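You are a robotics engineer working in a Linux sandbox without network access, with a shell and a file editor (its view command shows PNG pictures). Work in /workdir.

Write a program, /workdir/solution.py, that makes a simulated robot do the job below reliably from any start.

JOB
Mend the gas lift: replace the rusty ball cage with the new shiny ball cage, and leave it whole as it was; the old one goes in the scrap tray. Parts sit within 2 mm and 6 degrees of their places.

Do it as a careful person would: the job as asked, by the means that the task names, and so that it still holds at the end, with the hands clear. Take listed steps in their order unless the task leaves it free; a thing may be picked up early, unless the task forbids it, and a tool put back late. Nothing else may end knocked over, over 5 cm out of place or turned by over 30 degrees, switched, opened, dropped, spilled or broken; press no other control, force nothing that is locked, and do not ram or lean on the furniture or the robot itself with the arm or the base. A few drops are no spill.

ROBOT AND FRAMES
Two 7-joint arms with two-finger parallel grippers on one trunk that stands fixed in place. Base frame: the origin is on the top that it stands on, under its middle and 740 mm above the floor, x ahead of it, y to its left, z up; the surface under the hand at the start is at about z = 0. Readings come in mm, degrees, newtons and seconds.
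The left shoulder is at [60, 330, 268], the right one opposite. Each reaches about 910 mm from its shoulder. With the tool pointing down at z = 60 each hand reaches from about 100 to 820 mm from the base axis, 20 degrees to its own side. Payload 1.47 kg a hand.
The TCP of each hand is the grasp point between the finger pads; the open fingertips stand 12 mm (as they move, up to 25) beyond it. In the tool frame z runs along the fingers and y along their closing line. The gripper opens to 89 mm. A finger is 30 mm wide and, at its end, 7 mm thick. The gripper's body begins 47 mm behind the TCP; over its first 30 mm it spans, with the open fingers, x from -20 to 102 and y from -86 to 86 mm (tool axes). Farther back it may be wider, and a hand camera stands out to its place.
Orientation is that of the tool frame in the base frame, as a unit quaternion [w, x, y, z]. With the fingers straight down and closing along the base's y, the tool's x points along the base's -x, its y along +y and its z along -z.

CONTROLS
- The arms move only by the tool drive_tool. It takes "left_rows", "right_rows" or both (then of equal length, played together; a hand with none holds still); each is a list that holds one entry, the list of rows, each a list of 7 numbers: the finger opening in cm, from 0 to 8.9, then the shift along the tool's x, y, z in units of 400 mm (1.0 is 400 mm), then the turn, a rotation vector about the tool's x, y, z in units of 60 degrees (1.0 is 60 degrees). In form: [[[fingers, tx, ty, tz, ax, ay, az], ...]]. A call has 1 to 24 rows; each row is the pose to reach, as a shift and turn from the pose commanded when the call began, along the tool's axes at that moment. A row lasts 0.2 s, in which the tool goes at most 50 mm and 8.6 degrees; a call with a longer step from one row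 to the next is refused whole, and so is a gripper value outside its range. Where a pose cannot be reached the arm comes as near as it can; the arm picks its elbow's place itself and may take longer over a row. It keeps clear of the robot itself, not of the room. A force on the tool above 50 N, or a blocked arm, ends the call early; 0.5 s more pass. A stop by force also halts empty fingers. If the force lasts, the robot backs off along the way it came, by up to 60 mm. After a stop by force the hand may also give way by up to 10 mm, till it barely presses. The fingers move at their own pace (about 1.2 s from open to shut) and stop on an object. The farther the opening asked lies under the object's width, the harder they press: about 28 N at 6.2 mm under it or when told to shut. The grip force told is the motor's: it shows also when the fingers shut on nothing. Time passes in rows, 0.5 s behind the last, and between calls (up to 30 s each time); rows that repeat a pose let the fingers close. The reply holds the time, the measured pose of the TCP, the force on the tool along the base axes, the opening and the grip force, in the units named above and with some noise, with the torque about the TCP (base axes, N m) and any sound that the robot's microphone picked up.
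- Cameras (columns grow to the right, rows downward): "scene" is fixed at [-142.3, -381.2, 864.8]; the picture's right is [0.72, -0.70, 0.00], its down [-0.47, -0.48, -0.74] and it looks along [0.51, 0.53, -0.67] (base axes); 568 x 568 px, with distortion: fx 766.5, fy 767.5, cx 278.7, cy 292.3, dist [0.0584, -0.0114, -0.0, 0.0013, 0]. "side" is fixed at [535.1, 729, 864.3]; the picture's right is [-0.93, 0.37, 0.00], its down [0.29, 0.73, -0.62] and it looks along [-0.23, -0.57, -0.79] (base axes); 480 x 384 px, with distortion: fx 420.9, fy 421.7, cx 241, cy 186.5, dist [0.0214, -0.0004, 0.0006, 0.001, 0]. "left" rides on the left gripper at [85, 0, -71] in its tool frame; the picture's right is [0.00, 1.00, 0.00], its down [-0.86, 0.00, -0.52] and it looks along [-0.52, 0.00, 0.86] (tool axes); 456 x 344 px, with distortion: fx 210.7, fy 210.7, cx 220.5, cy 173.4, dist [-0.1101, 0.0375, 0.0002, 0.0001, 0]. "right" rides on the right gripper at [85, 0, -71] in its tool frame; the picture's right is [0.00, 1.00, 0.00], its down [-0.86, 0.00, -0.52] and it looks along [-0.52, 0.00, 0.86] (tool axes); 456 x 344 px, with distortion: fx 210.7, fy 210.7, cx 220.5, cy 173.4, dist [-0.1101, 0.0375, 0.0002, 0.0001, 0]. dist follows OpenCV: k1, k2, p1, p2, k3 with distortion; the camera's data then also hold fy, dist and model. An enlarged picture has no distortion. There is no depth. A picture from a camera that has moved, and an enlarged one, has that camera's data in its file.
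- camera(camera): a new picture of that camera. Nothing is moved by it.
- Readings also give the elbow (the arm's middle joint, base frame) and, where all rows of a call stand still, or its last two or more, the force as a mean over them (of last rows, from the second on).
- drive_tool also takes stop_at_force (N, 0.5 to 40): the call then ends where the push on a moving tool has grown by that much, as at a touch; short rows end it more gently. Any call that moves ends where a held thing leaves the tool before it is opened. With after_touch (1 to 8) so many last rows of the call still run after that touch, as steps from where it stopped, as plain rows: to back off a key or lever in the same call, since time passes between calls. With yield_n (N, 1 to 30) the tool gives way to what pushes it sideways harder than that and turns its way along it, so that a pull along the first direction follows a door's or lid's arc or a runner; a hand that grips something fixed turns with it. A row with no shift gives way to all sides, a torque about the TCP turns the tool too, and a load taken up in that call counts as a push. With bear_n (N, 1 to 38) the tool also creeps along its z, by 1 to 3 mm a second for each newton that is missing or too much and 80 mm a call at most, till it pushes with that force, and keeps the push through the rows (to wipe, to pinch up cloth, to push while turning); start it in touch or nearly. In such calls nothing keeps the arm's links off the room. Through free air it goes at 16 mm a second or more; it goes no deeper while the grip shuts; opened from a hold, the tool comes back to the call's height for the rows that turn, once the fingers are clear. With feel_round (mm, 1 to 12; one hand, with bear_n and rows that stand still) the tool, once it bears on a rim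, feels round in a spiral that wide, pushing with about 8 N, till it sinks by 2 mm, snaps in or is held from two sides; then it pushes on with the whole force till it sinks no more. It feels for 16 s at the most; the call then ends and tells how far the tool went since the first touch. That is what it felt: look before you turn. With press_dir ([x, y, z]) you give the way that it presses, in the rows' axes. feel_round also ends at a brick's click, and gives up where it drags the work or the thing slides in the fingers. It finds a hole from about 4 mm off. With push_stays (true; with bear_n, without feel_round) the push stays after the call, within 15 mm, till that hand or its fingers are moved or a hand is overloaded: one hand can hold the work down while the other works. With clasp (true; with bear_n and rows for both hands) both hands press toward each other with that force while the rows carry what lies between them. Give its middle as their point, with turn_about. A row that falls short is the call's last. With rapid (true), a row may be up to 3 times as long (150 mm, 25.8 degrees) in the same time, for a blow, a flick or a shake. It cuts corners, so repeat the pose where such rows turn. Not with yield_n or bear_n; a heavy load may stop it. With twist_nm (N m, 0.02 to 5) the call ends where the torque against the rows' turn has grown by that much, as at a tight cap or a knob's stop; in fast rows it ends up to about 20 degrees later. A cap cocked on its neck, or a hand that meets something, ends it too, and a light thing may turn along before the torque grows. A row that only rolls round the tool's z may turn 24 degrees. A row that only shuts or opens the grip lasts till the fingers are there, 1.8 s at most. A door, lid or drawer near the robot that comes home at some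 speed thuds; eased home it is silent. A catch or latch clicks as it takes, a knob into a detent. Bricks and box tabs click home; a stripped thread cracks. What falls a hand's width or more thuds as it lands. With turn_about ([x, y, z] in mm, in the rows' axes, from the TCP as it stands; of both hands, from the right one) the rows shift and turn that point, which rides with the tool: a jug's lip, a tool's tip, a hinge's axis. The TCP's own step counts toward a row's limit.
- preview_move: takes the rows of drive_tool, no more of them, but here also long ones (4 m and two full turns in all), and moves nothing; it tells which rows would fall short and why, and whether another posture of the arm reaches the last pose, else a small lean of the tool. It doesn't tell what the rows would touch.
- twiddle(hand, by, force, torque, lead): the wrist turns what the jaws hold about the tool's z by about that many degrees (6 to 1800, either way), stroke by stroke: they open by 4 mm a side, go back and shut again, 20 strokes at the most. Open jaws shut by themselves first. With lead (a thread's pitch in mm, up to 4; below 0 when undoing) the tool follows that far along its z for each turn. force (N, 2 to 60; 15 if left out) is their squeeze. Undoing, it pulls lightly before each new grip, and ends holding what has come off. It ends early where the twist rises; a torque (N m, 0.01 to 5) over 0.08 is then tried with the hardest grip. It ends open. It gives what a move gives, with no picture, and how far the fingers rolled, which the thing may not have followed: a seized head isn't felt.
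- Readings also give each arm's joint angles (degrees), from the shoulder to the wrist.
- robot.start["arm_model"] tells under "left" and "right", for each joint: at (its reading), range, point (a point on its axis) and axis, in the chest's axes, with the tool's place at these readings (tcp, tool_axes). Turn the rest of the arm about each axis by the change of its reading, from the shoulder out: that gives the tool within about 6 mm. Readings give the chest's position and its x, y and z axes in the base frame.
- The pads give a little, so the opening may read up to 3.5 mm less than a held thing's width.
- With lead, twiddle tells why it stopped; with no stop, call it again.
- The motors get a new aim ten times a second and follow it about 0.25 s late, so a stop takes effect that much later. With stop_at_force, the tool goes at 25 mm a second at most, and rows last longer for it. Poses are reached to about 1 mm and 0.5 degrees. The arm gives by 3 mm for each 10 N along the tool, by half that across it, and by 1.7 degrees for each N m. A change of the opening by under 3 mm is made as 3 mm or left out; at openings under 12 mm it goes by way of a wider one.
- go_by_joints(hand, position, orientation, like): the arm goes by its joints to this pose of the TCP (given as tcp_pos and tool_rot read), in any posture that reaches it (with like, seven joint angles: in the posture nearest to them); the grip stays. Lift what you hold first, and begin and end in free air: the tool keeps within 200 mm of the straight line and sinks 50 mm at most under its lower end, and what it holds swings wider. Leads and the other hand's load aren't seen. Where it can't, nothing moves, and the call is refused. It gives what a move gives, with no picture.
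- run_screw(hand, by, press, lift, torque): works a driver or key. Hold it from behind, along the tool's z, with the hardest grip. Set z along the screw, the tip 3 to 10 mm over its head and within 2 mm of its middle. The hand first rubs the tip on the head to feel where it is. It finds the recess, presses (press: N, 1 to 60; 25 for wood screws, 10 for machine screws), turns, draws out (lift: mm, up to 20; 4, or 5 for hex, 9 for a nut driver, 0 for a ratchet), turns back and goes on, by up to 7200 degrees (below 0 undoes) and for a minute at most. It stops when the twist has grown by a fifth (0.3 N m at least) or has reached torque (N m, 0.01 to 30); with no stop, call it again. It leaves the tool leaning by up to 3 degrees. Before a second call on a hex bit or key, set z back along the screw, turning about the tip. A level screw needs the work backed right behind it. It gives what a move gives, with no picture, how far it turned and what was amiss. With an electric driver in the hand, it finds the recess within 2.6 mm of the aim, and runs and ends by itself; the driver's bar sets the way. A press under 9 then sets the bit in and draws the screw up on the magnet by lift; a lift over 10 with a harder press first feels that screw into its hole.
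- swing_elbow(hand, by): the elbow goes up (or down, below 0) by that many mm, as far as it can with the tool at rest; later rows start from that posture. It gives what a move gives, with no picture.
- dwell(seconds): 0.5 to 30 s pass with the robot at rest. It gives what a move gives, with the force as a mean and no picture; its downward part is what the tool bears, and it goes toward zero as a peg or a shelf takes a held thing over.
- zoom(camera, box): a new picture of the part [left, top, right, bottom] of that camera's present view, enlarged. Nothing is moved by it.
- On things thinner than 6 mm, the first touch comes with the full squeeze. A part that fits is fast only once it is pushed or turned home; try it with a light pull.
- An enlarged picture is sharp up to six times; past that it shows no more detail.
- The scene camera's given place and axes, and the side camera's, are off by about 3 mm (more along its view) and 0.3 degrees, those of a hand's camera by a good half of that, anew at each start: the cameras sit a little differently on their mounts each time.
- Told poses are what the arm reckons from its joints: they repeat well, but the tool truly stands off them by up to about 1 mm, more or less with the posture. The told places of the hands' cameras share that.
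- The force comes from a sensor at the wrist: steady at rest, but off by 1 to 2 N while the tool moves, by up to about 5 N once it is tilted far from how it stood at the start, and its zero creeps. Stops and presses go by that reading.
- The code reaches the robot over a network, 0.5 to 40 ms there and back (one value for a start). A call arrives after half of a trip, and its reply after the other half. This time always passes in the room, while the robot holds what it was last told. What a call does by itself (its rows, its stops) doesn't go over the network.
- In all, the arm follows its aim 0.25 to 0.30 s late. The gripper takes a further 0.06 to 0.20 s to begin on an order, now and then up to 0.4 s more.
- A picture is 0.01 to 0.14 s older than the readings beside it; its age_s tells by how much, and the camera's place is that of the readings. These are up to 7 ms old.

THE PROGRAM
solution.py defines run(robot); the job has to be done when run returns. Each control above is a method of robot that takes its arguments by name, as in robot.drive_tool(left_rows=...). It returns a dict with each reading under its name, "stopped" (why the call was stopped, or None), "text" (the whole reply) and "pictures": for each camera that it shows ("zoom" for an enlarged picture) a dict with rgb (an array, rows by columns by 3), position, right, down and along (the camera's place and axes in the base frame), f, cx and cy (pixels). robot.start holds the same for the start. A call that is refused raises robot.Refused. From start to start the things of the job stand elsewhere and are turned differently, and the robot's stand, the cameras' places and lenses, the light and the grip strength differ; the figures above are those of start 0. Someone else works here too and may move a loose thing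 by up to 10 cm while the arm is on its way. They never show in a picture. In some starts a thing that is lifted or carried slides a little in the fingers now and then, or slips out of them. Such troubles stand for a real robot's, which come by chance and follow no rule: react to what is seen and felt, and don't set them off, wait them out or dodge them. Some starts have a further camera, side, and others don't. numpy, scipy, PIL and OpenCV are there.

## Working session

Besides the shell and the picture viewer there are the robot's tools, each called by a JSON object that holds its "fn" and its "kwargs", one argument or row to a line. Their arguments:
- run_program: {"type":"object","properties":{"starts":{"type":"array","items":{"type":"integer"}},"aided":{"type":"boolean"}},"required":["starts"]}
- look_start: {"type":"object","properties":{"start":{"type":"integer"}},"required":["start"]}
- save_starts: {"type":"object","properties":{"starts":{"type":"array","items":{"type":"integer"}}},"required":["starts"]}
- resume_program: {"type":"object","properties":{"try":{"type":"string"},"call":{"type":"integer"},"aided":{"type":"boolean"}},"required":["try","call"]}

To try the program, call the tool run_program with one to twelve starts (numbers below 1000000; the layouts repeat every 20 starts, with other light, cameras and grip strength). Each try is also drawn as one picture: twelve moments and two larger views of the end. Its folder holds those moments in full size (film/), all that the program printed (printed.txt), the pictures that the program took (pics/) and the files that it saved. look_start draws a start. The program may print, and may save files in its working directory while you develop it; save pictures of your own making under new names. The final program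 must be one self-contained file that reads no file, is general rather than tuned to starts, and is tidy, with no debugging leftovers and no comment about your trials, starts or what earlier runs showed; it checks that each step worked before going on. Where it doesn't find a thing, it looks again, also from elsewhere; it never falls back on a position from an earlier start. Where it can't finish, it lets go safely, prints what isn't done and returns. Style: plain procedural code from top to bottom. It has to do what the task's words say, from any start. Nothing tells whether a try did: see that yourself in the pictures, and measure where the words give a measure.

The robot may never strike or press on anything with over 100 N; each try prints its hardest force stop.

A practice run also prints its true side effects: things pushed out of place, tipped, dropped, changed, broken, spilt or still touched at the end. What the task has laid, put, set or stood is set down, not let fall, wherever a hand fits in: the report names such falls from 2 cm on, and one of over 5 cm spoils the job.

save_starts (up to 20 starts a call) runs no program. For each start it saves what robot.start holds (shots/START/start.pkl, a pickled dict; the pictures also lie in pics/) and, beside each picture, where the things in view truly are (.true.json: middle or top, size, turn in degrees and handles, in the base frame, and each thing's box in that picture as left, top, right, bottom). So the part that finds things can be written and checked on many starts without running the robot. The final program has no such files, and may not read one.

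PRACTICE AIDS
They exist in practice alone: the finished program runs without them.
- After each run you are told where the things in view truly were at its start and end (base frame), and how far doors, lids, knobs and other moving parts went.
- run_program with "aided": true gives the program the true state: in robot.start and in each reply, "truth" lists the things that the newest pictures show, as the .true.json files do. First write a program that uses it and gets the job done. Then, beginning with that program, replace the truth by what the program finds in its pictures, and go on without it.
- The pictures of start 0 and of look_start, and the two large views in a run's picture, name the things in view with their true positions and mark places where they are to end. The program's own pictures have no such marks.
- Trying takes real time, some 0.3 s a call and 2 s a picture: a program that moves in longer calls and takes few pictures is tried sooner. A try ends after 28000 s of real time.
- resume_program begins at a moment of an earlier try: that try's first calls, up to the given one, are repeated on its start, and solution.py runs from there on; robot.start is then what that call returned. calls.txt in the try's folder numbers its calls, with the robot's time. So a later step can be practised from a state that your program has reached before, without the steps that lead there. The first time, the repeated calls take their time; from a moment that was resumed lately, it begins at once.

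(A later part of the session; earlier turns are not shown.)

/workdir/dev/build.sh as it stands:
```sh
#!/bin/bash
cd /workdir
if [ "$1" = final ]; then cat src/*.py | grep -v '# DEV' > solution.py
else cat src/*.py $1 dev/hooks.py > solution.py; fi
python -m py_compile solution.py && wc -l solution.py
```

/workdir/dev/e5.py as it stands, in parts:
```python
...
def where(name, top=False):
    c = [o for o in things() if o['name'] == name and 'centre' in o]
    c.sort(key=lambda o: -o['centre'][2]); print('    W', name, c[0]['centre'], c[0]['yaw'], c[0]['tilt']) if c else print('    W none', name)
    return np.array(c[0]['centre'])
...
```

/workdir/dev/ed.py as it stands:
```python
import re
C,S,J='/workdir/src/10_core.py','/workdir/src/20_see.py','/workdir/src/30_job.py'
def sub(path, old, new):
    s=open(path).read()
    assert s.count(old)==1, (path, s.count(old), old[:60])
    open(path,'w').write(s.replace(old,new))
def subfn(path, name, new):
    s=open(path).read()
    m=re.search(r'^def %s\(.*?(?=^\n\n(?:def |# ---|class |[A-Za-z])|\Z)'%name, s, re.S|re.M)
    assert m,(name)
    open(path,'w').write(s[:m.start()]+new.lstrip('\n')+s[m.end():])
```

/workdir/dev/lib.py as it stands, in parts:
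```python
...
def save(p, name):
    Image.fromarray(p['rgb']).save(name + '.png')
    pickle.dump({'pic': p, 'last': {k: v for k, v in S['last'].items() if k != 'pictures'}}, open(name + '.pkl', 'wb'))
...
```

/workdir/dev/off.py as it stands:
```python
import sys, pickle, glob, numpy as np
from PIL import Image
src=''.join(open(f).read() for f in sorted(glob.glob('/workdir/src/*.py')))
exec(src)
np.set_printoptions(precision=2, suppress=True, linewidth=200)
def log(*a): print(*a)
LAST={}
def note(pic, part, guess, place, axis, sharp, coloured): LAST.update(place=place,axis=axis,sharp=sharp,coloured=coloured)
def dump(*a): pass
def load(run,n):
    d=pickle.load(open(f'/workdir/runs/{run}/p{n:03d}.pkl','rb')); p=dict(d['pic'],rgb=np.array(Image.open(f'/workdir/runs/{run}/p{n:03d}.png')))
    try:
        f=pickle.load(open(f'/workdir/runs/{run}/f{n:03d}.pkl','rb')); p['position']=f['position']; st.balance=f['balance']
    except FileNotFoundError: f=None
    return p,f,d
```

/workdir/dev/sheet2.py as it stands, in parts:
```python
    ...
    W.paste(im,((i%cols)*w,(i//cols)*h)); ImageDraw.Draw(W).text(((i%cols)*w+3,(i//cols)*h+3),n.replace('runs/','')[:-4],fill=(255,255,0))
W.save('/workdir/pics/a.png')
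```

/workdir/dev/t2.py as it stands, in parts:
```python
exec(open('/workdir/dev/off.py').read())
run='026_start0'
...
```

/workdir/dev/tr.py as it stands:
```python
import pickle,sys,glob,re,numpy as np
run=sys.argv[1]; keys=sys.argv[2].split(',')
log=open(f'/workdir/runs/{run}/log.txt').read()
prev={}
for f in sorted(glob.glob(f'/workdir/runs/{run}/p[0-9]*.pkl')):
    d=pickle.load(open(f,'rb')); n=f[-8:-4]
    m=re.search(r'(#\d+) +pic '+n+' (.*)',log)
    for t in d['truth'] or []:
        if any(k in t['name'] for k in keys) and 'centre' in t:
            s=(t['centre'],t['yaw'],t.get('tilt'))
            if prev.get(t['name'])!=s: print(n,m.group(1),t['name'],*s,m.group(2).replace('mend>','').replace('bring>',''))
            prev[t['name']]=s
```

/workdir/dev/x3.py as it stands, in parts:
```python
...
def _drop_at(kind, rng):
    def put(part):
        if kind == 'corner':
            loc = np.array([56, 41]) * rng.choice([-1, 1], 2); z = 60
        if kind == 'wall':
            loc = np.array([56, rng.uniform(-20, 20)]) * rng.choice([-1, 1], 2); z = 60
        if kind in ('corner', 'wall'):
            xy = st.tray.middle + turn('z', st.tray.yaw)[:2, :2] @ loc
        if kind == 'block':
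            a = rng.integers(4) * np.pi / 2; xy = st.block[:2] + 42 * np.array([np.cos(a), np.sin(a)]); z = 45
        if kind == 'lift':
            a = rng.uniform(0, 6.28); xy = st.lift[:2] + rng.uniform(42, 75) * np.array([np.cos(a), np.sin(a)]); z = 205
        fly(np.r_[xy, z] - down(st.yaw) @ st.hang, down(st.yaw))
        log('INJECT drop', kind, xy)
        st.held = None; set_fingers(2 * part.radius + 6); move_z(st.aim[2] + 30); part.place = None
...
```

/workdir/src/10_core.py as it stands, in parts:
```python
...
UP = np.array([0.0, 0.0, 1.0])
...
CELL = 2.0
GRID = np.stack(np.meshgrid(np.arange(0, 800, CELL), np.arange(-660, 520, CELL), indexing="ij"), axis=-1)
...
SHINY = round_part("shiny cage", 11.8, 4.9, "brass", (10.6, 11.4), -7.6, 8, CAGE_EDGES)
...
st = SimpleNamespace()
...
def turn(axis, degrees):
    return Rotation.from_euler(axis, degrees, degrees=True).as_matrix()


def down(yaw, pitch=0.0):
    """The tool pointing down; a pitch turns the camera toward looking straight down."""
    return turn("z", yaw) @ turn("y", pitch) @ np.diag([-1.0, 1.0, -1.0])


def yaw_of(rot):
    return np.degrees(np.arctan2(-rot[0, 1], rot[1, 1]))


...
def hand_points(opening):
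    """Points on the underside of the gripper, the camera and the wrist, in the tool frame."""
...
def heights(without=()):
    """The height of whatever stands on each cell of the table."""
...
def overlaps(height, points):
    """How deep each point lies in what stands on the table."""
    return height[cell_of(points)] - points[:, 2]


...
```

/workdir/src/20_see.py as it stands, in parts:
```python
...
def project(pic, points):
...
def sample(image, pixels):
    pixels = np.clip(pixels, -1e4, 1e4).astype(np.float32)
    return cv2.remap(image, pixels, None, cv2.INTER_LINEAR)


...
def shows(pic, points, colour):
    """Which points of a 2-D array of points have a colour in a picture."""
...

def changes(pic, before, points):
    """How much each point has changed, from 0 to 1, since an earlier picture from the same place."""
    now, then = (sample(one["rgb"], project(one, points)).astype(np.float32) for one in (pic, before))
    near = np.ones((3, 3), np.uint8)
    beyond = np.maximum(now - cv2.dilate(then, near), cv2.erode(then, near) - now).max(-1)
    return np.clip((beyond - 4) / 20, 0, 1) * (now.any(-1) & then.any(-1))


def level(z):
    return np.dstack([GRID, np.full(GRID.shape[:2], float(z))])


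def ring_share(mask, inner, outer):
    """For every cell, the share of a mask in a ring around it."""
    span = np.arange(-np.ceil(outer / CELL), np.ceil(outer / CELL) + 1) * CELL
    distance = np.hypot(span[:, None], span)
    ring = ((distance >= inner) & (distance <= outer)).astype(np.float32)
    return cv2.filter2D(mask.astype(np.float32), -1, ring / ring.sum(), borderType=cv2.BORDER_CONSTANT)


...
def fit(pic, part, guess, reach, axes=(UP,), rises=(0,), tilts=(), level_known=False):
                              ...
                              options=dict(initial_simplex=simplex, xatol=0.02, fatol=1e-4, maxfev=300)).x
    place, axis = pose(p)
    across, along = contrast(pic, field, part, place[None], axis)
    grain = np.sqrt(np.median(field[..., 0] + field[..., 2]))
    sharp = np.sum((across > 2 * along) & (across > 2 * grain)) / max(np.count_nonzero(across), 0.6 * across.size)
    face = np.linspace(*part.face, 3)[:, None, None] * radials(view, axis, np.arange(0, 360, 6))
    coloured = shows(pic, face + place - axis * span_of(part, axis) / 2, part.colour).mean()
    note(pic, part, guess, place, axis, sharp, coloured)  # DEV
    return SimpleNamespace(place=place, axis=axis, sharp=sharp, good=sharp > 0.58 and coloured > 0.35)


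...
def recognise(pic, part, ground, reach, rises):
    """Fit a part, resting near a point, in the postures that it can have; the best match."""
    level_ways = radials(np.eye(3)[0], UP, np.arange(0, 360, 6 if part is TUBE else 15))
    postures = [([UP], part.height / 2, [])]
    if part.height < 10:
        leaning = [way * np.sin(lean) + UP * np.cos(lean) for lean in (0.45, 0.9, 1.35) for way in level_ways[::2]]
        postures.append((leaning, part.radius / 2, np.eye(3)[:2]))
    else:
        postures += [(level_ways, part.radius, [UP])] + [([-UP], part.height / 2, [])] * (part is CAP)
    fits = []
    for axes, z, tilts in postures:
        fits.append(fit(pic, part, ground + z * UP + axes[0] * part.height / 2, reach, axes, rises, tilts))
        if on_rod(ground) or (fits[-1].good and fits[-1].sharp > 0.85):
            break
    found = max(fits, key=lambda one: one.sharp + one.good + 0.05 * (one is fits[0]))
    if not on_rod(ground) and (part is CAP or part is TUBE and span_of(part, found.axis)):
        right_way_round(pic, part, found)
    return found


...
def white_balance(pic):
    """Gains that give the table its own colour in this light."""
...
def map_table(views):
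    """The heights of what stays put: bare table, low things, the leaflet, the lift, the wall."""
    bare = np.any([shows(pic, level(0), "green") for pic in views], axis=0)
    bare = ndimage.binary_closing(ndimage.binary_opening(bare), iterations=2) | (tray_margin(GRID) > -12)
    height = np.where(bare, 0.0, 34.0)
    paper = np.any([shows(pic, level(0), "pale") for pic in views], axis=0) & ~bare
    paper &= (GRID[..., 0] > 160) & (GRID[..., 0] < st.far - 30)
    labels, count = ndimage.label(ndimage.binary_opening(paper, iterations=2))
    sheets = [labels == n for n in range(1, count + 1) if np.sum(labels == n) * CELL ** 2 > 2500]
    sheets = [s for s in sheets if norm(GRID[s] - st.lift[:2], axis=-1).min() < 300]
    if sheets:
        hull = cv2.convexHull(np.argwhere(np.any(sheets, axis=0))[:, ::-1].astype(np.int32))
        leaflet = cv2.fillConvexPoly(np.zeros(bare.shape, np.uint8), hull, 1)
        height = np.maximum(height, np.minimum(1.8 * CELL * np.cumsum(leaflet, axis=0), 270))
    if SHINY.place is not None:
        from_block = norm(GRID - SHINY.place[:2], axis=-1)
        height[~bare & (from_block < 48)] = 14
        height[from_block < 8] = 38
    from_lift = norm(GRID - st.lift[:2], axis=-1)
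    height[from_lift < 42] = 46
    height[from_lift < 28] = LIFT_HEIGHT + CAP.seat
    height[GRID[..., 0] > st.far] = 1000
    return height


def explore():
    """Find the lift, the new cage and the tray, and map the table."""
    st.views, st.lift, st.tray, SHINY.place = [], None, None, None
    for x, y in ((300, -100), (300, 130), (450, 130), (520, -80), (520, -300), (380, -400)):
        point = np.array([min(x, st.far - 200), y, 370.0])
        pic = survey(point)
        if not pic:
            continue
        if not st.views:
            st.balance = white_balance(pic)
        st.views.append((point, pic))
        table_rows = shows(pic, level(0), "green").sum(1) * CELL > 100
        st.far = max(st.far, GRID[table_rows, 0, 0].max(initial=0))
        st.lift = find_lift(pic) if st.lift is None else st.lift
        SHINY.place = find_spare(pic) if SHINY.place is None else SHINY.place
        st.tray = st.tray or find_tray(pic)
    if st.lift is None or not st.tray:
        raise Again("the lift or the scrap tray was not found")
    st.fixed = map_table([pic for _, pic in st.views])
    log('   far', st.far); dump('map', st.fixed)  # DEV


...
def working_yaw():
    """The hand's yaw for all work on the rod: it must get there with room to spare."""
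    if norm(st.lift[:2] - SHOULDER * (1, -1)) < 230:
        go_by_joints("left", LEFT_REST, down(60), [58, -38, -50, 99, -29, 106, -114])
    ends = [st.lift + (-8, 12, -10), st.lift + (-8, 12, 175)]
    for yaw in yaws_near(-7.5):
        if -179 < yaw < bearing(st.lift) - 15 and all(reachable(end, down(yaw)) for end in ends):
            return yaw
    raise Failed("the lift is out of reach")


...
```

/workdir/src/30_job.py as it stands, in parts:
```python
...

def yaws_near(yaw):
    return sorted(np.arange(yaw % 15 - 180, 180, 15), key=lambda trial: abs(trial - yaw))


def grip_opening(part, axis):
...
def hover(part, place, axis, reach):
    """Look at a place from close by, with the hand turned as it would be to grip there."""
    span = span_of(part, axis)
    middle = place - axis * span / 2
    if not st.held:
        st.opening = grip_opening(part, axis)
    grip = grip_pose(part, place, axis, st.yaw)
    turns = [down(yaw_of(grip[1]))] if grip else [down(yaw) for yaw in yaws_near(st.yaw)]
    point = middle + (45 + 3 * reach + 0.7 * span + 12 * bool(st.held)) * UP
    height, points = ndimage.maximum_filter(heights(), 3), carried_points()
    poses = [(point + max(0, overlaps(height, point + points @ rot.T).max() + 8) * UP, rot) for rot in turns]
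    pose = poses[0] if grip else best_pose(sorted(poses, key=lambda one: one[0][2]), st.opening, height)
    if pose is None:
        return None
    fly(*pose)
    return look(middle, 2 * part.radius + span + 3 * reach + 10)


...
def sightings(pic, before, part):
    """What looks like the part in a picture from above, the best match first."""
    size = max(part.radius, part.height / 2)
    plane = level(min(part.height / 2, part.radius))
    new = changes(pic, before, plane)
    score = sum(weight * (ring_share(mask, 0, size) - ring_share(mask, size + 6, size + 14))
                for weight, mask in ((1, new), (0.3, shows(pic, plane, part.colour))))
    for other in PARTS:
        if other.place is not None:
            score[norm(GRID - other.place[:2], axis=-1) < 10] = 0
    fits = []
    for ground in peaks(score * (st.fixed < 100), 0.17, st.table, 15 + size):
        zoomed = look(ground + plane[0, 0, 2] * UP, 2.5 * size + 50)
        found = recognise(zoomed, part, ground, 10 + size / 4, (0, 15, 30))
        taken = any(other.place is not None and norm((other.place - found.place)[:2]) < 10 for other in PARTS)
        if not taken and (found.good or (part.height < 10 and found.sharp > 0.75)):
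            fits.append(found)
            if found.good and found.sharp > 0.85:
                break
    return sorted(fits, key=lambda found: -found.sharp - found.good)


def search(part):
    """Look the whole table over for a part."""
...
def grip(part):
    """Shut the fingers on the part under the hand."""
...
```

```bash
cd /workdir; for r in 013_start9 025_start29 028_start49 029_start49; do python dev/tr.py $r leaflet | cut -c1-110; echo; done; grep -E "^#" runs/029_start49/log.txt | grep -v "pic p" | head -42 | cut -c1-175 | sed -e 's/attempt>//g;s/g=[^ ]* //' | awk '/preview/{n++; if(n>2) next} {print}' | cut -c1-150
```

```text
p001 #5 leaflet [566.0, 82.0, 133.0] -95.0 0 explore>surveys

p001 #5 leaflet [566.0, 82.0, 133.0] -95.0 0 explore>surveys

p001 #5 leaflet [566.0, 82.0, 133.0] -95.0 0 attempt>prepare>explore>surveys

p001 #5 leaflet [566.0, 82.0, 133.0] -95.0 0 attempt>prepare>explore>survey
p016 #59 leaflet [577.0, 83.0, 133.0] -93.0 0 attempt>attempt>locate>search>inspect>hover
p024 #102 leaflet [579.0, 83.0, 133.0] -93.0 0 attempt>attempt>locate>search>inspect>hover

#1 [2.7] prepare>go_by_joints l p=[400.7, 479.3, 429.9] ypr=[59.9  0.1  0.2] F=[0.5, -0.1, -0.1] J=[ -14  -17   -8  101   -2   96 -141]
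#2 [4.0] prepare>go_by_joints r p=[299.5, -99.7, 370.0] ypr=[ 0.  25.  -0.3] F=[-1.3, -0.4, 0.3] J=[  40  -11   -6  105   13  107 -144]
#4 [5.0] prepare>explore>survey>fly>drive r p=[301.0, -100.6, 370.0] ypr=[-0.2 25.1  0.7] F=[-1.2, 0.0, 0.1] J=[  40  -11   -7  105   14  106 -144]
#8 [7.9] prepare>explore>survey>fly>drive r p=[301.1, 129.5, 371.3] ypr=[-0.  25.1  0.3] F=[-1.0, -0.2, 0.2] J=[  49   23    4   64   19  107 -123]
#10   preview right hand would fall short: row 1, 2 (row 1: the arm is stretched; short by 73.0 mm and 0.0 degrees; no clear posture reaches the last 
#12 [11.2] prepare>explore>survey>fly>drive r p=[519.2, -82.3, 368.7] ypr=[-0.  24.8  0.3] F=[-0.7, -0.2, -0.2] J=[  22   50    3   18   12  135 -149]
#15 [13.7] prepare>explore>survey>fly>drive r p=[519.6, -300.8, 368.9] ypr=[-21.3  25.1   0.5] F=[-0.9, 0.1, 0.0] J=[  -4   20    3   67    9  116 -15
#18 [15.8] prepare>explore>survey>fly>drive r p=[378.9, -401.0, 368.5] ypr=[-37.5  25.1   0.2] F=[-0.5, -0.2, -0.3] J=[ -13   -9   -6  102    8  110 -
#22 [17.9] prepare>measure_lift>set_fingers>drive r p=[379.2, -400.7, 368.5] ypr=[-37.5  25.1   0.2] F=[-0.7, 0.1, -0.1] J=[ -13   -9   -6  102    8  
#23 [21.7] prepare>measure_lift>fly>drive r p=[377.9, 1.8, 238.4] ypr=[-7.8  0.   0.3] F=[0.2, -0.3, 0.1] J=[  14   -3   32  118    2   64 -128]
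#25 [22.9] prepare>measure_lift>drive r p=[377.7, 0.7, 209.6] ypr=[-7.8  0.   0.3] F=[0.4, -0.2, -0.2] J=[  14   -1   32  122    1   59 -127]
#26 [24.1] prepare>measure_lift>lower>move_z>drive r p=[378.3, 0.8, 202.9] ypr=[-7.8  0.   0.3] F=[0.2, -0.3, 0.0] J=[  14   -1   32  122    1   58 -1
#27 [26.8] prepare>measure_lift>lower>move_z>drive r p=[378.8, 1.0, 194.0] ypr=[-7.8  0.   0.3] F=[-0.2, -0.4, 0.4] J=[  14    0   32  123    0   57 -
#28 [27.9] prepare>measure_lift>move_z>drive r p=[378.3, 0.7, 233.8] ypr=[-7.8  0.   0.3] F=[0.4, 0.0, -0.3] J=[  14   -3   32  119    2   63 -128]
#30 [30.1] prepare>locate>inspect>hover>fly>drive r p=[305.7, -130.1, 224.1] ypr=[-7.3  0.2  0.1] F=[-0.2, -0.2, -0.4] J=[  16  -32   20  145   12   6
#31 [31.8] prepare>locate>inspect>hover>fly>drive r p=[305.5, -130.2, 86.9] ypr=[-7.2  0.2  0.1] F=[-0.2, -0.4, -0.2] J=[  15  -16   26  158   12   37
#34 [33.0] go>locate>inspect>hover>fly>drive r p=[307.7, -130.2, 86.3] ypr=[-7.3  0.2  0.1] F=[-0.1, -0.1, 0.0] J=[  15  -16   26  158   12   37 -14
#37 [34.0] go>take>grip>set_fingers>drive r p=[307.6, -130.2, 86.3] ypr=[-7.2  0.2  0.1] F=[-0.3, 0.0, 0.1] J=[  15  -16   26  158   12   37 -143]
#38 [35.0] go>take>grip>fly>drive r p=[308.0, -129.5, 76.3] ypr=[-7.2  0.2  0.1] F=[0.2, -0.2, -0.2] J=[  14  -14   26  158   11   34 -142]
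#39 [36.9] go>take>grip>lower>move_z>drive r p=[307.9, -129.8, 49.6] ypr=[-7.3  0.2  0.1] F=[-0.1, -0.4, 0.1] J=[  13   -8   27  160    8   28 -140]
#40 [38.9] go>take>grip>lower>move_z>drive r p=[307.9, -129.6, 44.1] ypr=[-7.2  0.2  0.1] F=[-0.1, -0.5, 0.3] J=[  13   -6   27  160    7   26 -139]
#41 [40.2] go>take>grip>set_fingers>drive r p=[307.9, -129.6, 44.1] ypr=[-7.2  0.2  0.1] F=[-0.2, -0.4, 0.2] J=[  13   -6   27  160    7   26 -139]
#42 [42.0] go>take>move_z>drive r p=[307.7, -129.5, 67.9] ypr=[-7.2  0.1  0.2] F=[0.1, -0.3, -0.2] J=[  14  -12   26  159   10   32 -141]
#44 [43.2] go>put>fly>drive r p=[307.5, -129.6, 87.9] ypr=[-7.2  0.2  0.1] F=[0.1, -0.2, -0.5] J=[  15  -16   25  158   12   37 -142]
#45 [45.3] go>put>fly>drive r p=[125.9, -79.8, 88.6] ypr=[-7.2  0.2  0.1] F=[0.0, 0.1, -0.1] J=[  40  -36   41  168   33   45 -122]
#46 [46.3] go>put>fly>drive r p=[126.6, -80.1, 78.5] ypr=[-7.2  0.2  0.1] F=[-0.3, -0.2, -0.3] J=[  40  -33   42  168   34   42 -122]
#47 [47.2] go>put>set_fingers>drive r p=[126.6, -80.1, 78.5] ypr=[-7.2  0.2  0.1] F=[-0.2, 0.0, 0.2] J=[  40  -33   42  168   34   42 -122]
#48 [48.4] go>put>move_z>drive r p=[126.7, -79.7, 108.1] ypr=[-7.3  0.2  0.2] F=[-0.1, 0.0, -0.4] J=[  41  -39   39  166   31   51 -121]
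#50 [51.4] bring>locate>search>surveys>survey>fly>drive r p=[300.5, -100.4, 369.8] ypr=[ 0.2 24.8  0.1] F=[-1.2, -0.5, -0.3] J=[  26  -11    6  105 
#57 [57.6] bring>locate>search>inspect>hover>fly>drive r p=[486.9, -73.1, 214.2] ypr=[22.6  0.2  0. ] F=[-0.3, -0.3, 0.1] J=[  25    6    6  112   -
#58 [59.2] bring>locate>search>inspect>hover>fly>drive r p=[487.0, -73.5, 97.5] ypr=[22.6  0.2  0. ] F=[-0.9, 0.5, 0.5] J=[  25   16    7  120   -2 
#61 [62.8] bring>locate>search>inspect>hover>fly>drive r p=[487.2, -73.0, 152.2] ypr=[22.6  0.1  0. ] F=[0.2, -0.2, -0.1] J=[  24   10    7  117   -
#62 [64.5] bring>locate>search>inspect>hover>fly>drive r p=[474.6, 74.7, 152.2] ypr=[-7.5  0.3 -0.3] F=[0.1, 0.1, -0.2] J=[  37   25    9   96   -4 
#63 [65.7] bring>locate>search>inspect>hover>fly>drive r p=[474.5, 74.5, 94.3] ypr=[-7.5  0.3 -0.3] F=[-0.2, -0.4, 0.0] J=[  37   30    9  100   -6 
#66 [69.6] bring>locate>search>surveys>survey>fly>drive r p=[474.9, 74.7, 195.6] ypr=[-7.5  0.1 -0. ] F=[-0.2, 0.0, -0.4] J=[  36   23   11   93   -
#67 [72.2] bring>locate>search>surveys>survey>fly>drive r p=[299.4, 130.2, 370.2] ypr=[ 0.1 25.  -0.4] F=[-1.1, -0.1, 0.0] J=[  41   24   18   64   
#70   preview right hand would fall short: row 1, 2 (row 1: the arm would meet the other arm; short by 330.0 mm and 16.0 degrees; no clear posture rea
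```

```bash
cd /workdir; cat > dev/t3.py <<'EOF'
exec(open('/workdir/dev/off.py').read())
import re
def log(*a): pass
def changes(pic, before, points, k):
    now, then = (sample(one["rgb"], project(one, points)).astype(np.float32) for one in (pic, before))
    near = np.ones((k, k), np.uint8)
    beyond = np.maximum(now - cv2.dilate(then, near), cv2.erode(then, near) - now).max(-1)
    return np.clip((beyond - 6) / 20, 0, 1) * (now.any(-1) & then.any(-1))
ims=[]
for run,n in (('029_start49',11),('029_start50',17),('029_start51',32)):
    L=open(f'runs/{run}/log.txt').read()
    first=[int(n) for n in re.findall(r'pic p(\d+) \S*explore>survey\n',L)]
    V=[load(run,n)[0] for n in first]
    p,_,d=load(run,n)
    b=min(V,key=lambda v:norm(v['position']-p['position']))
    print(p['position'],b['position'],p['along'],b['along'],p.get('age_s'),b.get('age_s'))
    row=[sample(p['rgb'],project(p,level(2.5)))]+[np.dstack([(changes(p,b,level(2.5),k)*255).astype(np.uint8)]*3) for k in (3,5)]
    ims.append(np.hstack([r[:,100:] for r in row]))
Image.fromarray(np.vstack(ims)).save('pics/a.png')
EOF
python dev/t3.py
```

```text
[ 253.  -101.2  469.6] [ 254.  -101.8  470.1] [ 0.11  0.   -0.99] [ 0.1   0.01 -0.99] 0.023 0.036
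[251.3 131.  470.2] [253.7 131.7 470.3] [ 0.11 -0.   -0.99] [ 0.1  -0.   -0.99] 0.051 0.034
[ 253.2 -101.3  469. ] [ 253.5 -100.1  471. ] [ 0.11  0.   -0.99] [ 0.1   0.   -0.99] 0.04 0.027
```

View /workdir/pics/a.png

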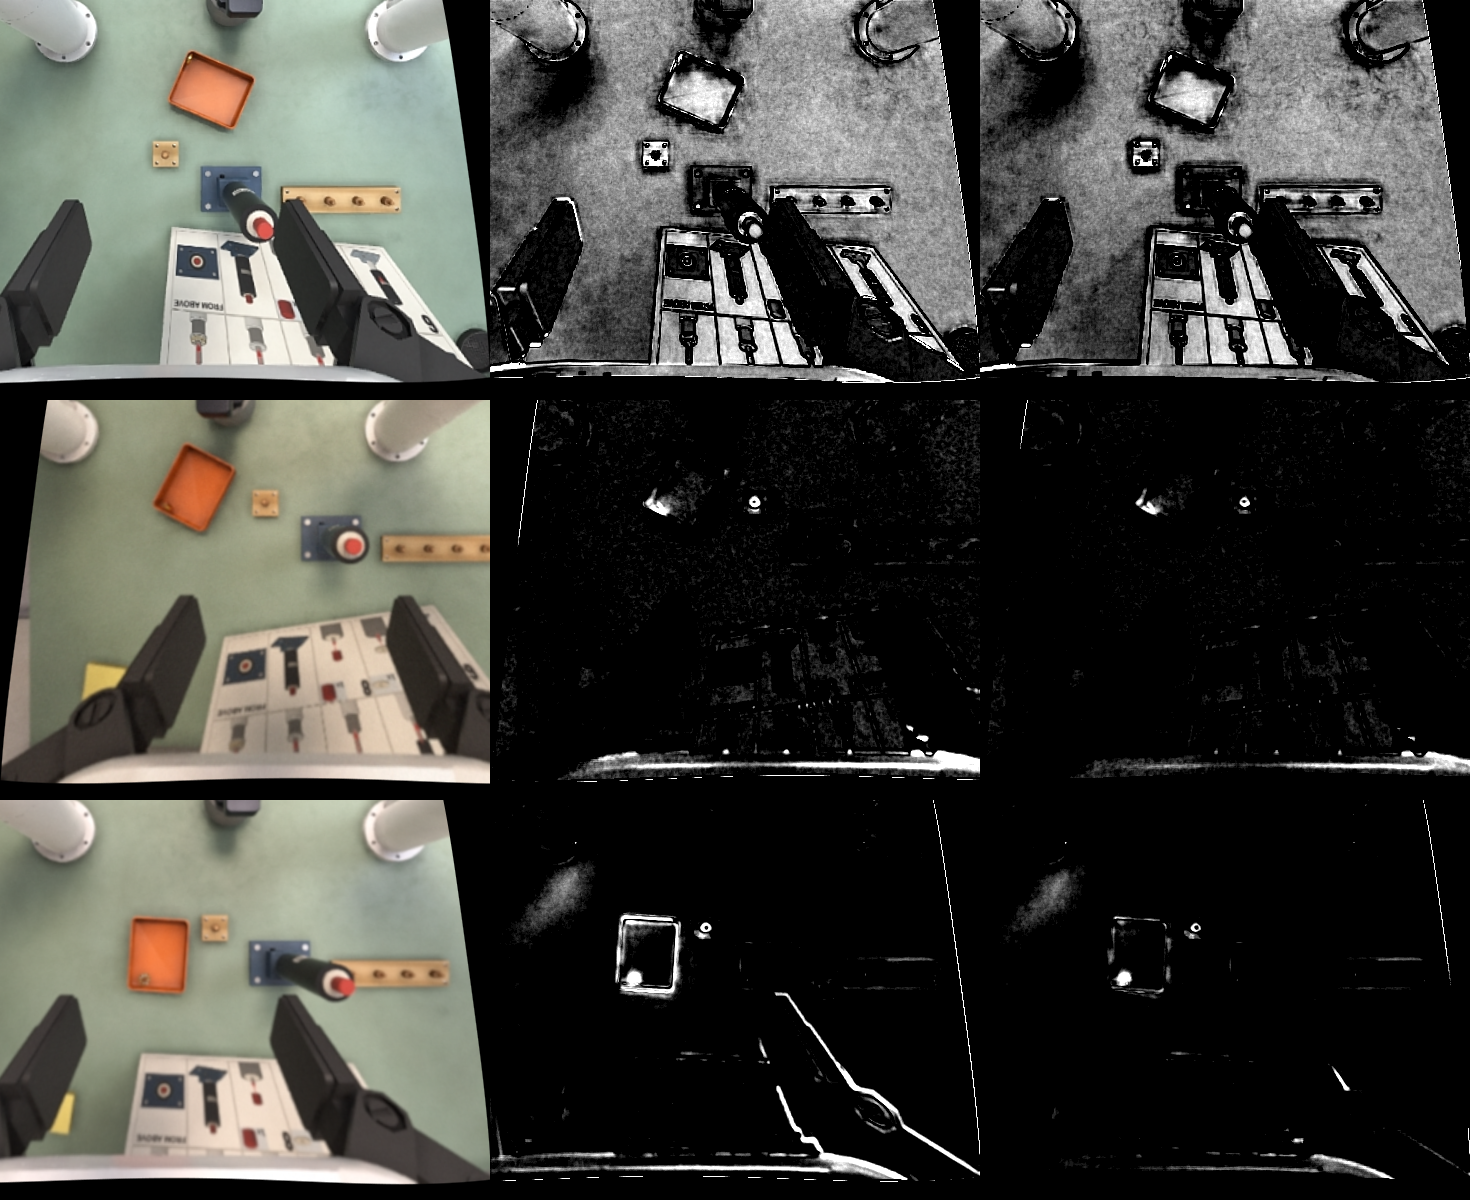

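```bash
cd /workdir; python - <<'EOF'
import sys; sys.path.insert(0,'/workdir/dev')
from ed import *
subfn(S,'changes','''
def changes(pic, before, points):
    """How much each point has changed, from 0 to 1, since an earlier picture from the same place."""
    now, then = (sample(one["rgb"][:300], project(one, points)).astype(np.float32) for one in (pic, before))
    seen = ndimage.binary_erosion(now.any(-1) & then.any(-1), iterations=3)
    now *= np.median((then[seen] + 1) / (now[seen] + 1), axis=0)
    near = np.ones((5, 5), np.uint8)
    beyond = np.maximum(now - cv2.dilate(then, near), cv2.erode(then, near) - now).max(-1)
    return np.clip((beyond - 5) / 20, 0, 1) * seen
''')
sub(S,'((300, -100), (300, 130), (450, 130), (520, -80), (520, -300), (380, -400))','((300, -100), (300, 130), (390, 40), (450, -130), (480, -320), (330, -380))')
sub(S,'''    paper &= (GRID[..., 0] > 160) & (GRID[..., 0] < st.far - 30)
''','''    paper &= (GRID[..., 0] > st.lift[0] + 55) & (GRID[..., 0] < st.far - 30)
''')
sub(S,'''        leaflet = cv2.fillConvexPoly(np.zeros(bare.shape, np.uint8), hull, 1)
        height = np.maximum(height, np.minimum(1.8 * CELL * np.cumsum(leaflet, axis=0), 270))
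''','''        leaflet = cv2.fillConvexPoly(np.zeros(bare.shape, np.uint8), hull, 1)
        ramp = np.minimum(2.1 * CELL * np.cumsum(leaflet, axis=0), 275)
        height = np.maximum(height, ndimage.maximum_filter(ramp, (9, 41)))
''')
sub(S,'''        leaning = [way * np.sin(lean) + UP * np.cos(lean) for lean in (0.45, 0.9, 1.35) for way in level_ways[::2]]
        postures.append((leaning, part.radius / 2, np.eye(3)[:2]))
''','''        view = (pic["position"] - ground) / norm(pic["position"] - ground)
        leaning = [way * np.sin(lean) + UP * np.cos(lean) for lean in (0.45, 0.9, 1.35) for way in level_ways[::2]]
        postures.append(([axis for axis in leaning if axis @ view > 0.5], part.radius / 2, np.eye(3)[:2]))
''')
sub(S,'''    return SimpleNamespace(place=place, axis=axis, sharp=sharp, good=sharp > 0.58 and coloured > 0.35)''',
'''    edge_on = part.height < 10 and view @ axis < 0.4 * norm(view)
    return SimpleNamespace(place=place, axis=axis, sharp=sharp * (not edge_on),
                           good=sharp > 0.58 and coloured > 0.35 and not edge_on)''')
sub(J,'''    score = sum(weight * (ring_share(mask, 0, size) - ring_share(mask, size + 6, size + 14))
                for weight, mask in ((1, new), (0.3, shows(pic, plane, part.colour))))
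''','''    score = ring_share(new, 0, size) - ring_share(new, size + 6, size + 14)
    score *= 1 + ring_share(shows(pic, plane, part.colour), 0, size)
''')
sub(J,'score * (st.fixed < 100), 0.17,','score * (st.fixed < 120), 0.15,')
sub(J,'''    turns = [down(yaw_of(grip[1]))] if grip else [down(yaw) for yaw in yaws_near(st.yaw)]
''','''    facing = np.degrees(np.arctan2(-axis[1], -axis[0])) if span else st.yaw
    turns = [down(yaw_of(grip[1]))] if grip else [down(yaw) for yaw in yaws_near(facing)]
''')
subfn(J,'yaws_near','''
def yaws_near(yaw):
    return sorted(np.arange(yaw % 15 - 180, 180, 15), key=lambda trial: abs((trial - yaw + 180) % 360 - 180))
''')
EOF
sed -i 's/np.array(\[56, 41\])/np.array([50, 35])/; s/np.array(\[56, rng/np.array([51, rng/' dev/x3.py
cat > dev/t4.py <<'EOF'
exec(open('/workdir/dev/off.py').read())
import re
def log(*a): pass
ims=[]
for run in sys.argv[1:]:
    L=open(f'runs/{run}/log.txt').read()
    V=[load(run,int(n)) for n in re.findall(r'pic p(\d+) \S*explore>surveys?\n',L)]
    truth={t['name']:t for v in V for t in (v[2]['truth'] or []) if 'centre' in t}
    V=[v[0] for v in V]
    st.balance=white_balance(V[0]); st.far=float(re.search(r'far ([\d.]+)',L)[1])
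    st.lift=np.r_[truth['lift tube']['centre'][:2],170]; SHINY.place=np.r_[truth['shiny ball cage']['centre'][:2],27]
    st.tray=SimpleNamespace(middle=np.array(truth['scrap tray']['centre'][:2]),yaw=truth['scrap tray']['yaw']+90)
    h=map_table(V); st.fixed=h
    im=np.dstack([np.clip(np.sqrt(heights()/270)*255,0,255).astype(np.uint8)]*3).copy()
    if 'leaflet' in truth:
        t=truth['leaflet']; loc=(GRID-t['centre'][:2])@turn('z',t['yaw']+90)[:2,:2]
        true=np.where((abs(loc[...,1])<210)&(abs(loc[...,0])<96.5),np.minimum((loc[...,0]+96.5)*2.0,265),0)
        true[loc[...,0]>40]=0
        pts=hand_points(60)@down(-7.5).T+st.lift+(0,0,-10)
        print(run,'under',round((true-h).max()),'wrist clearance',round(-overlaps(h,pts[pts[:,2]>230]).max()))
        c,_=cv2.findContours((true>0).astype(np.uint8),0,2); cv2.drawContours(im,c,-1,(255,0,0),1)
    ims.append(cv2.resize(im,None,fx=.6,fy=.6))
while len(ims)%4: ims.append(ims[0]*0)
Image.fromarray(np.vstack([np.hstack(ims[i:i+4]) for i in range(0,len(ims),4)])).save('pics/a.png')
EOF
dev/build.sh dev/x3.py;  python dev/t4.py 029_start{49,50,51,52} 027_start4{1,2,3,4,5,6,7,8} 025_start{13,14,15,16,17,18,19,20}
```

```text
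1219 solution.pyTraceback (most recent call last):
  File "/workdir/dev/t4.py", line 14, in <module>
    im=np.dstack([np.clip(np.sqrt(heights()/270)*255,0,255).astype(np.uint8)]*3).copy()
                                  ~~~~~~~^^
  File "<string>", line 221, in heights
AttributeError: 'types.SimpleNamespace' object has no attribute 'place'. Did you mean: 'face'?
```

View /workdir/pics/a.png

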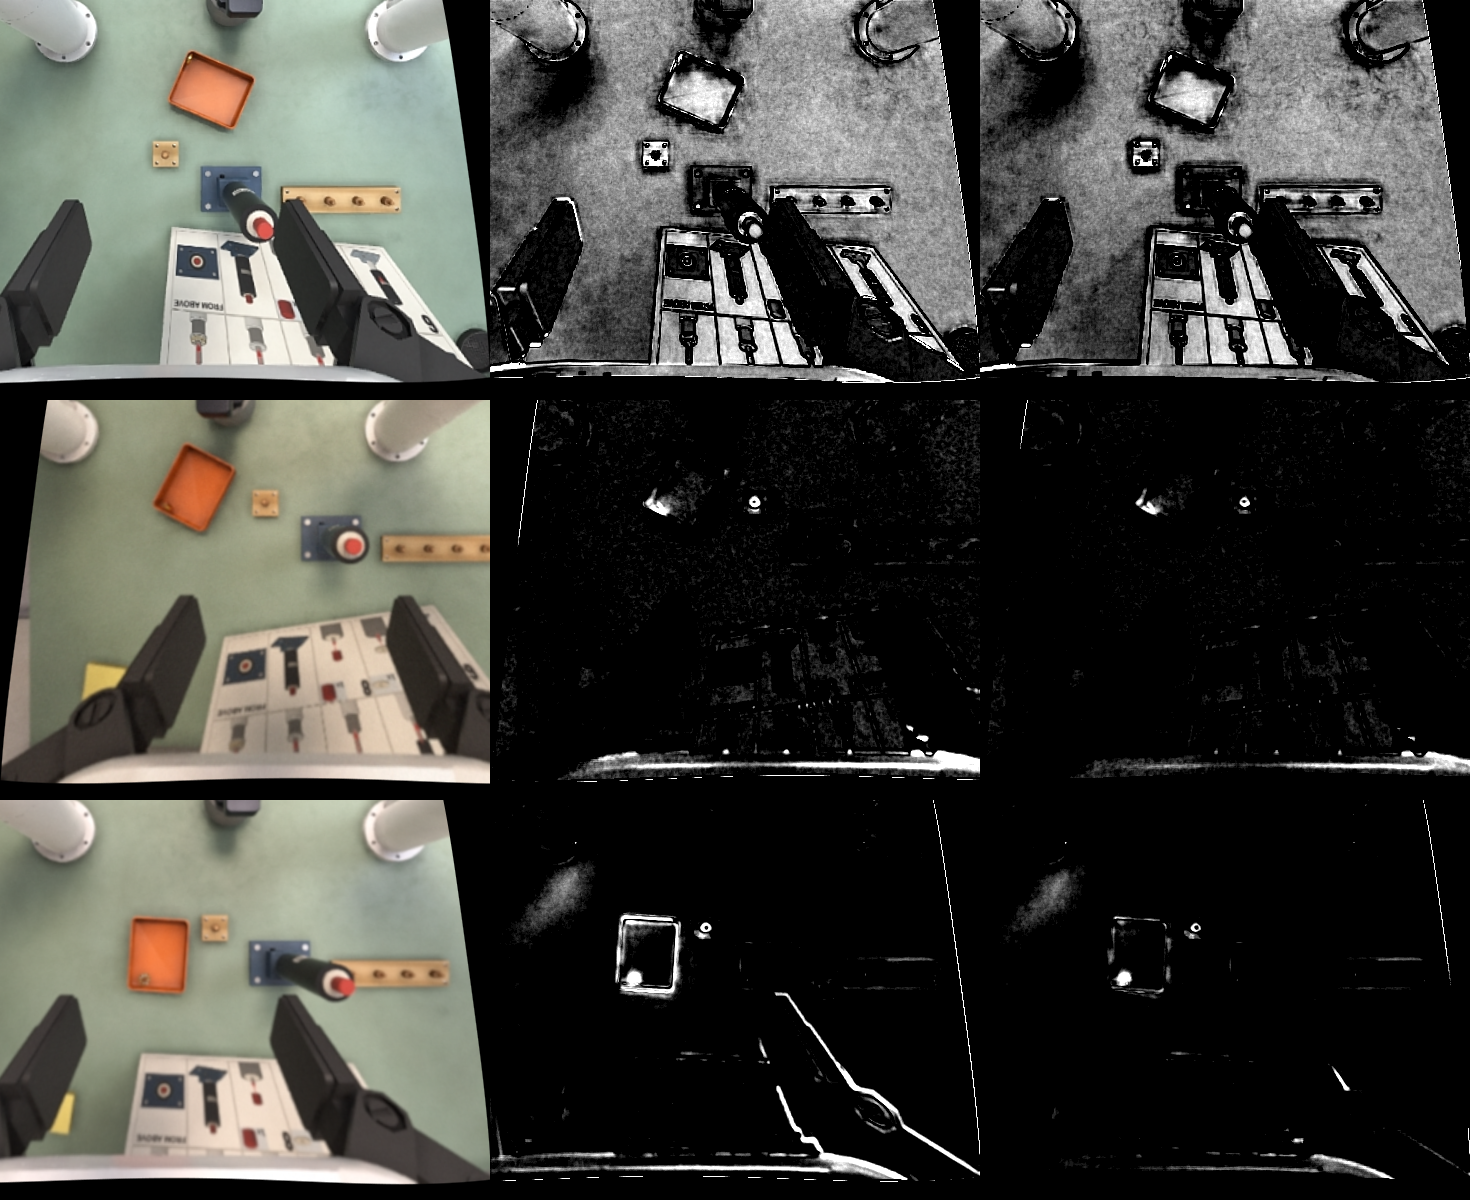

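```bash
cd /workdir; ls; ls dev; wc -l src/*.py; cp -r src dev/src_v2; cat dev/build.sh; cat dev/t4.py
```

```text
__pycache__
dev
pics
runs
shots
solution.py
src
start0
build.sh
c1.py
d1.py
e1.py
e2.py
e3.py
e4.py
e5.py
ed.py
hooks.py
inj.py
lg.sh
lib.py
mk.sh
off.py
s1.py
sheet.py
sheet2.py
src_v1
t1.py
t2.py
t3.py
t4.py
tr.py
vis0.py
x1.py
x2.py
x3.py
  271 src/10_core.py
  368 src/20_see.py
  496 src/30_job.py
 1135 total
#!/bin/bash
cd /workdir
if [ "$1" = final ]; then cat src/*.py | grep -v '# DEV' > solution.py
else cat src/*.py $1 dev/hooks.py > solution.py; fi
python -m py_compile solution.py && wc -l solution.py
exec(open('/workdir/dev/off.py').read())
import re
def log(*a): pass
ims=[]
for run in sys.argv[1:]:
    L=open(f'runs/{run}/log.txt').read()
    V=[load(run,int(n)) for n in re.findall(r'pic p(\d+) \S*explore>surveys?\n',L)]
    truth={t['name']:t for v in V for t in (v[2]['truth'] or []) if 'centre' in t}
    V=[v[0] for v in V]
    st.balance=white_balance(V[0]); st.far=float(re.search(r'far ([\d.]+)',L)[1])
    st.lift=np.r_[truth['lift tube']['centre'][:2],170]; SHINY.place=np.r_[truth['shiny ball cage']['centre'][:2],27]
    st.tray=SimpleNamespace(middle=np.array(truth['scrap tray']['centre'][:2]),yaw=truth['scrap tray']['yaw']+90)
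    h=map_table(V); st.fixed=h
    im=np.dstack([np.clip(np.sqrt(heights()/270)*255,0,255).astype(np.uint8)]*3).copy()
    if 'leaflet' in truth:
        t=truth['leaflet']; loc=(GRID-t['centre'][:2])@turn('z',t['yaw']+90)[:2,:2]
        true=np.where((abs(loc[...,1])<210)&(abs(loc[...,0])<96.5),np.minimum((loc[...,0]+96.5)*2.0,265),0)
        true[loc[...,0]>40]=0
        pts=hand_points(60)@down(-7.5).T+st.lift+(0,0,-10)
        print(run,'under',round((true-h).max()),'wrist clearance',round(-overlaps(h,pts[pts[:,2]>230]).max()))
        c,_=cv2.findContours((true>0).astype(np.uint8),0,2); cv2.drawContours(im,c,-1,(255,0,0),1)
    ims.append(cv2.resize(im,None,fx=.6,fy=.6))
while len(ims)%4: ims.append(ims[0]*0)
Image.fromarray(np.vstack([np.hstack(ims[i:i+4]) for i in range(0,len(ims),4)])).save('pics/a.png')
```

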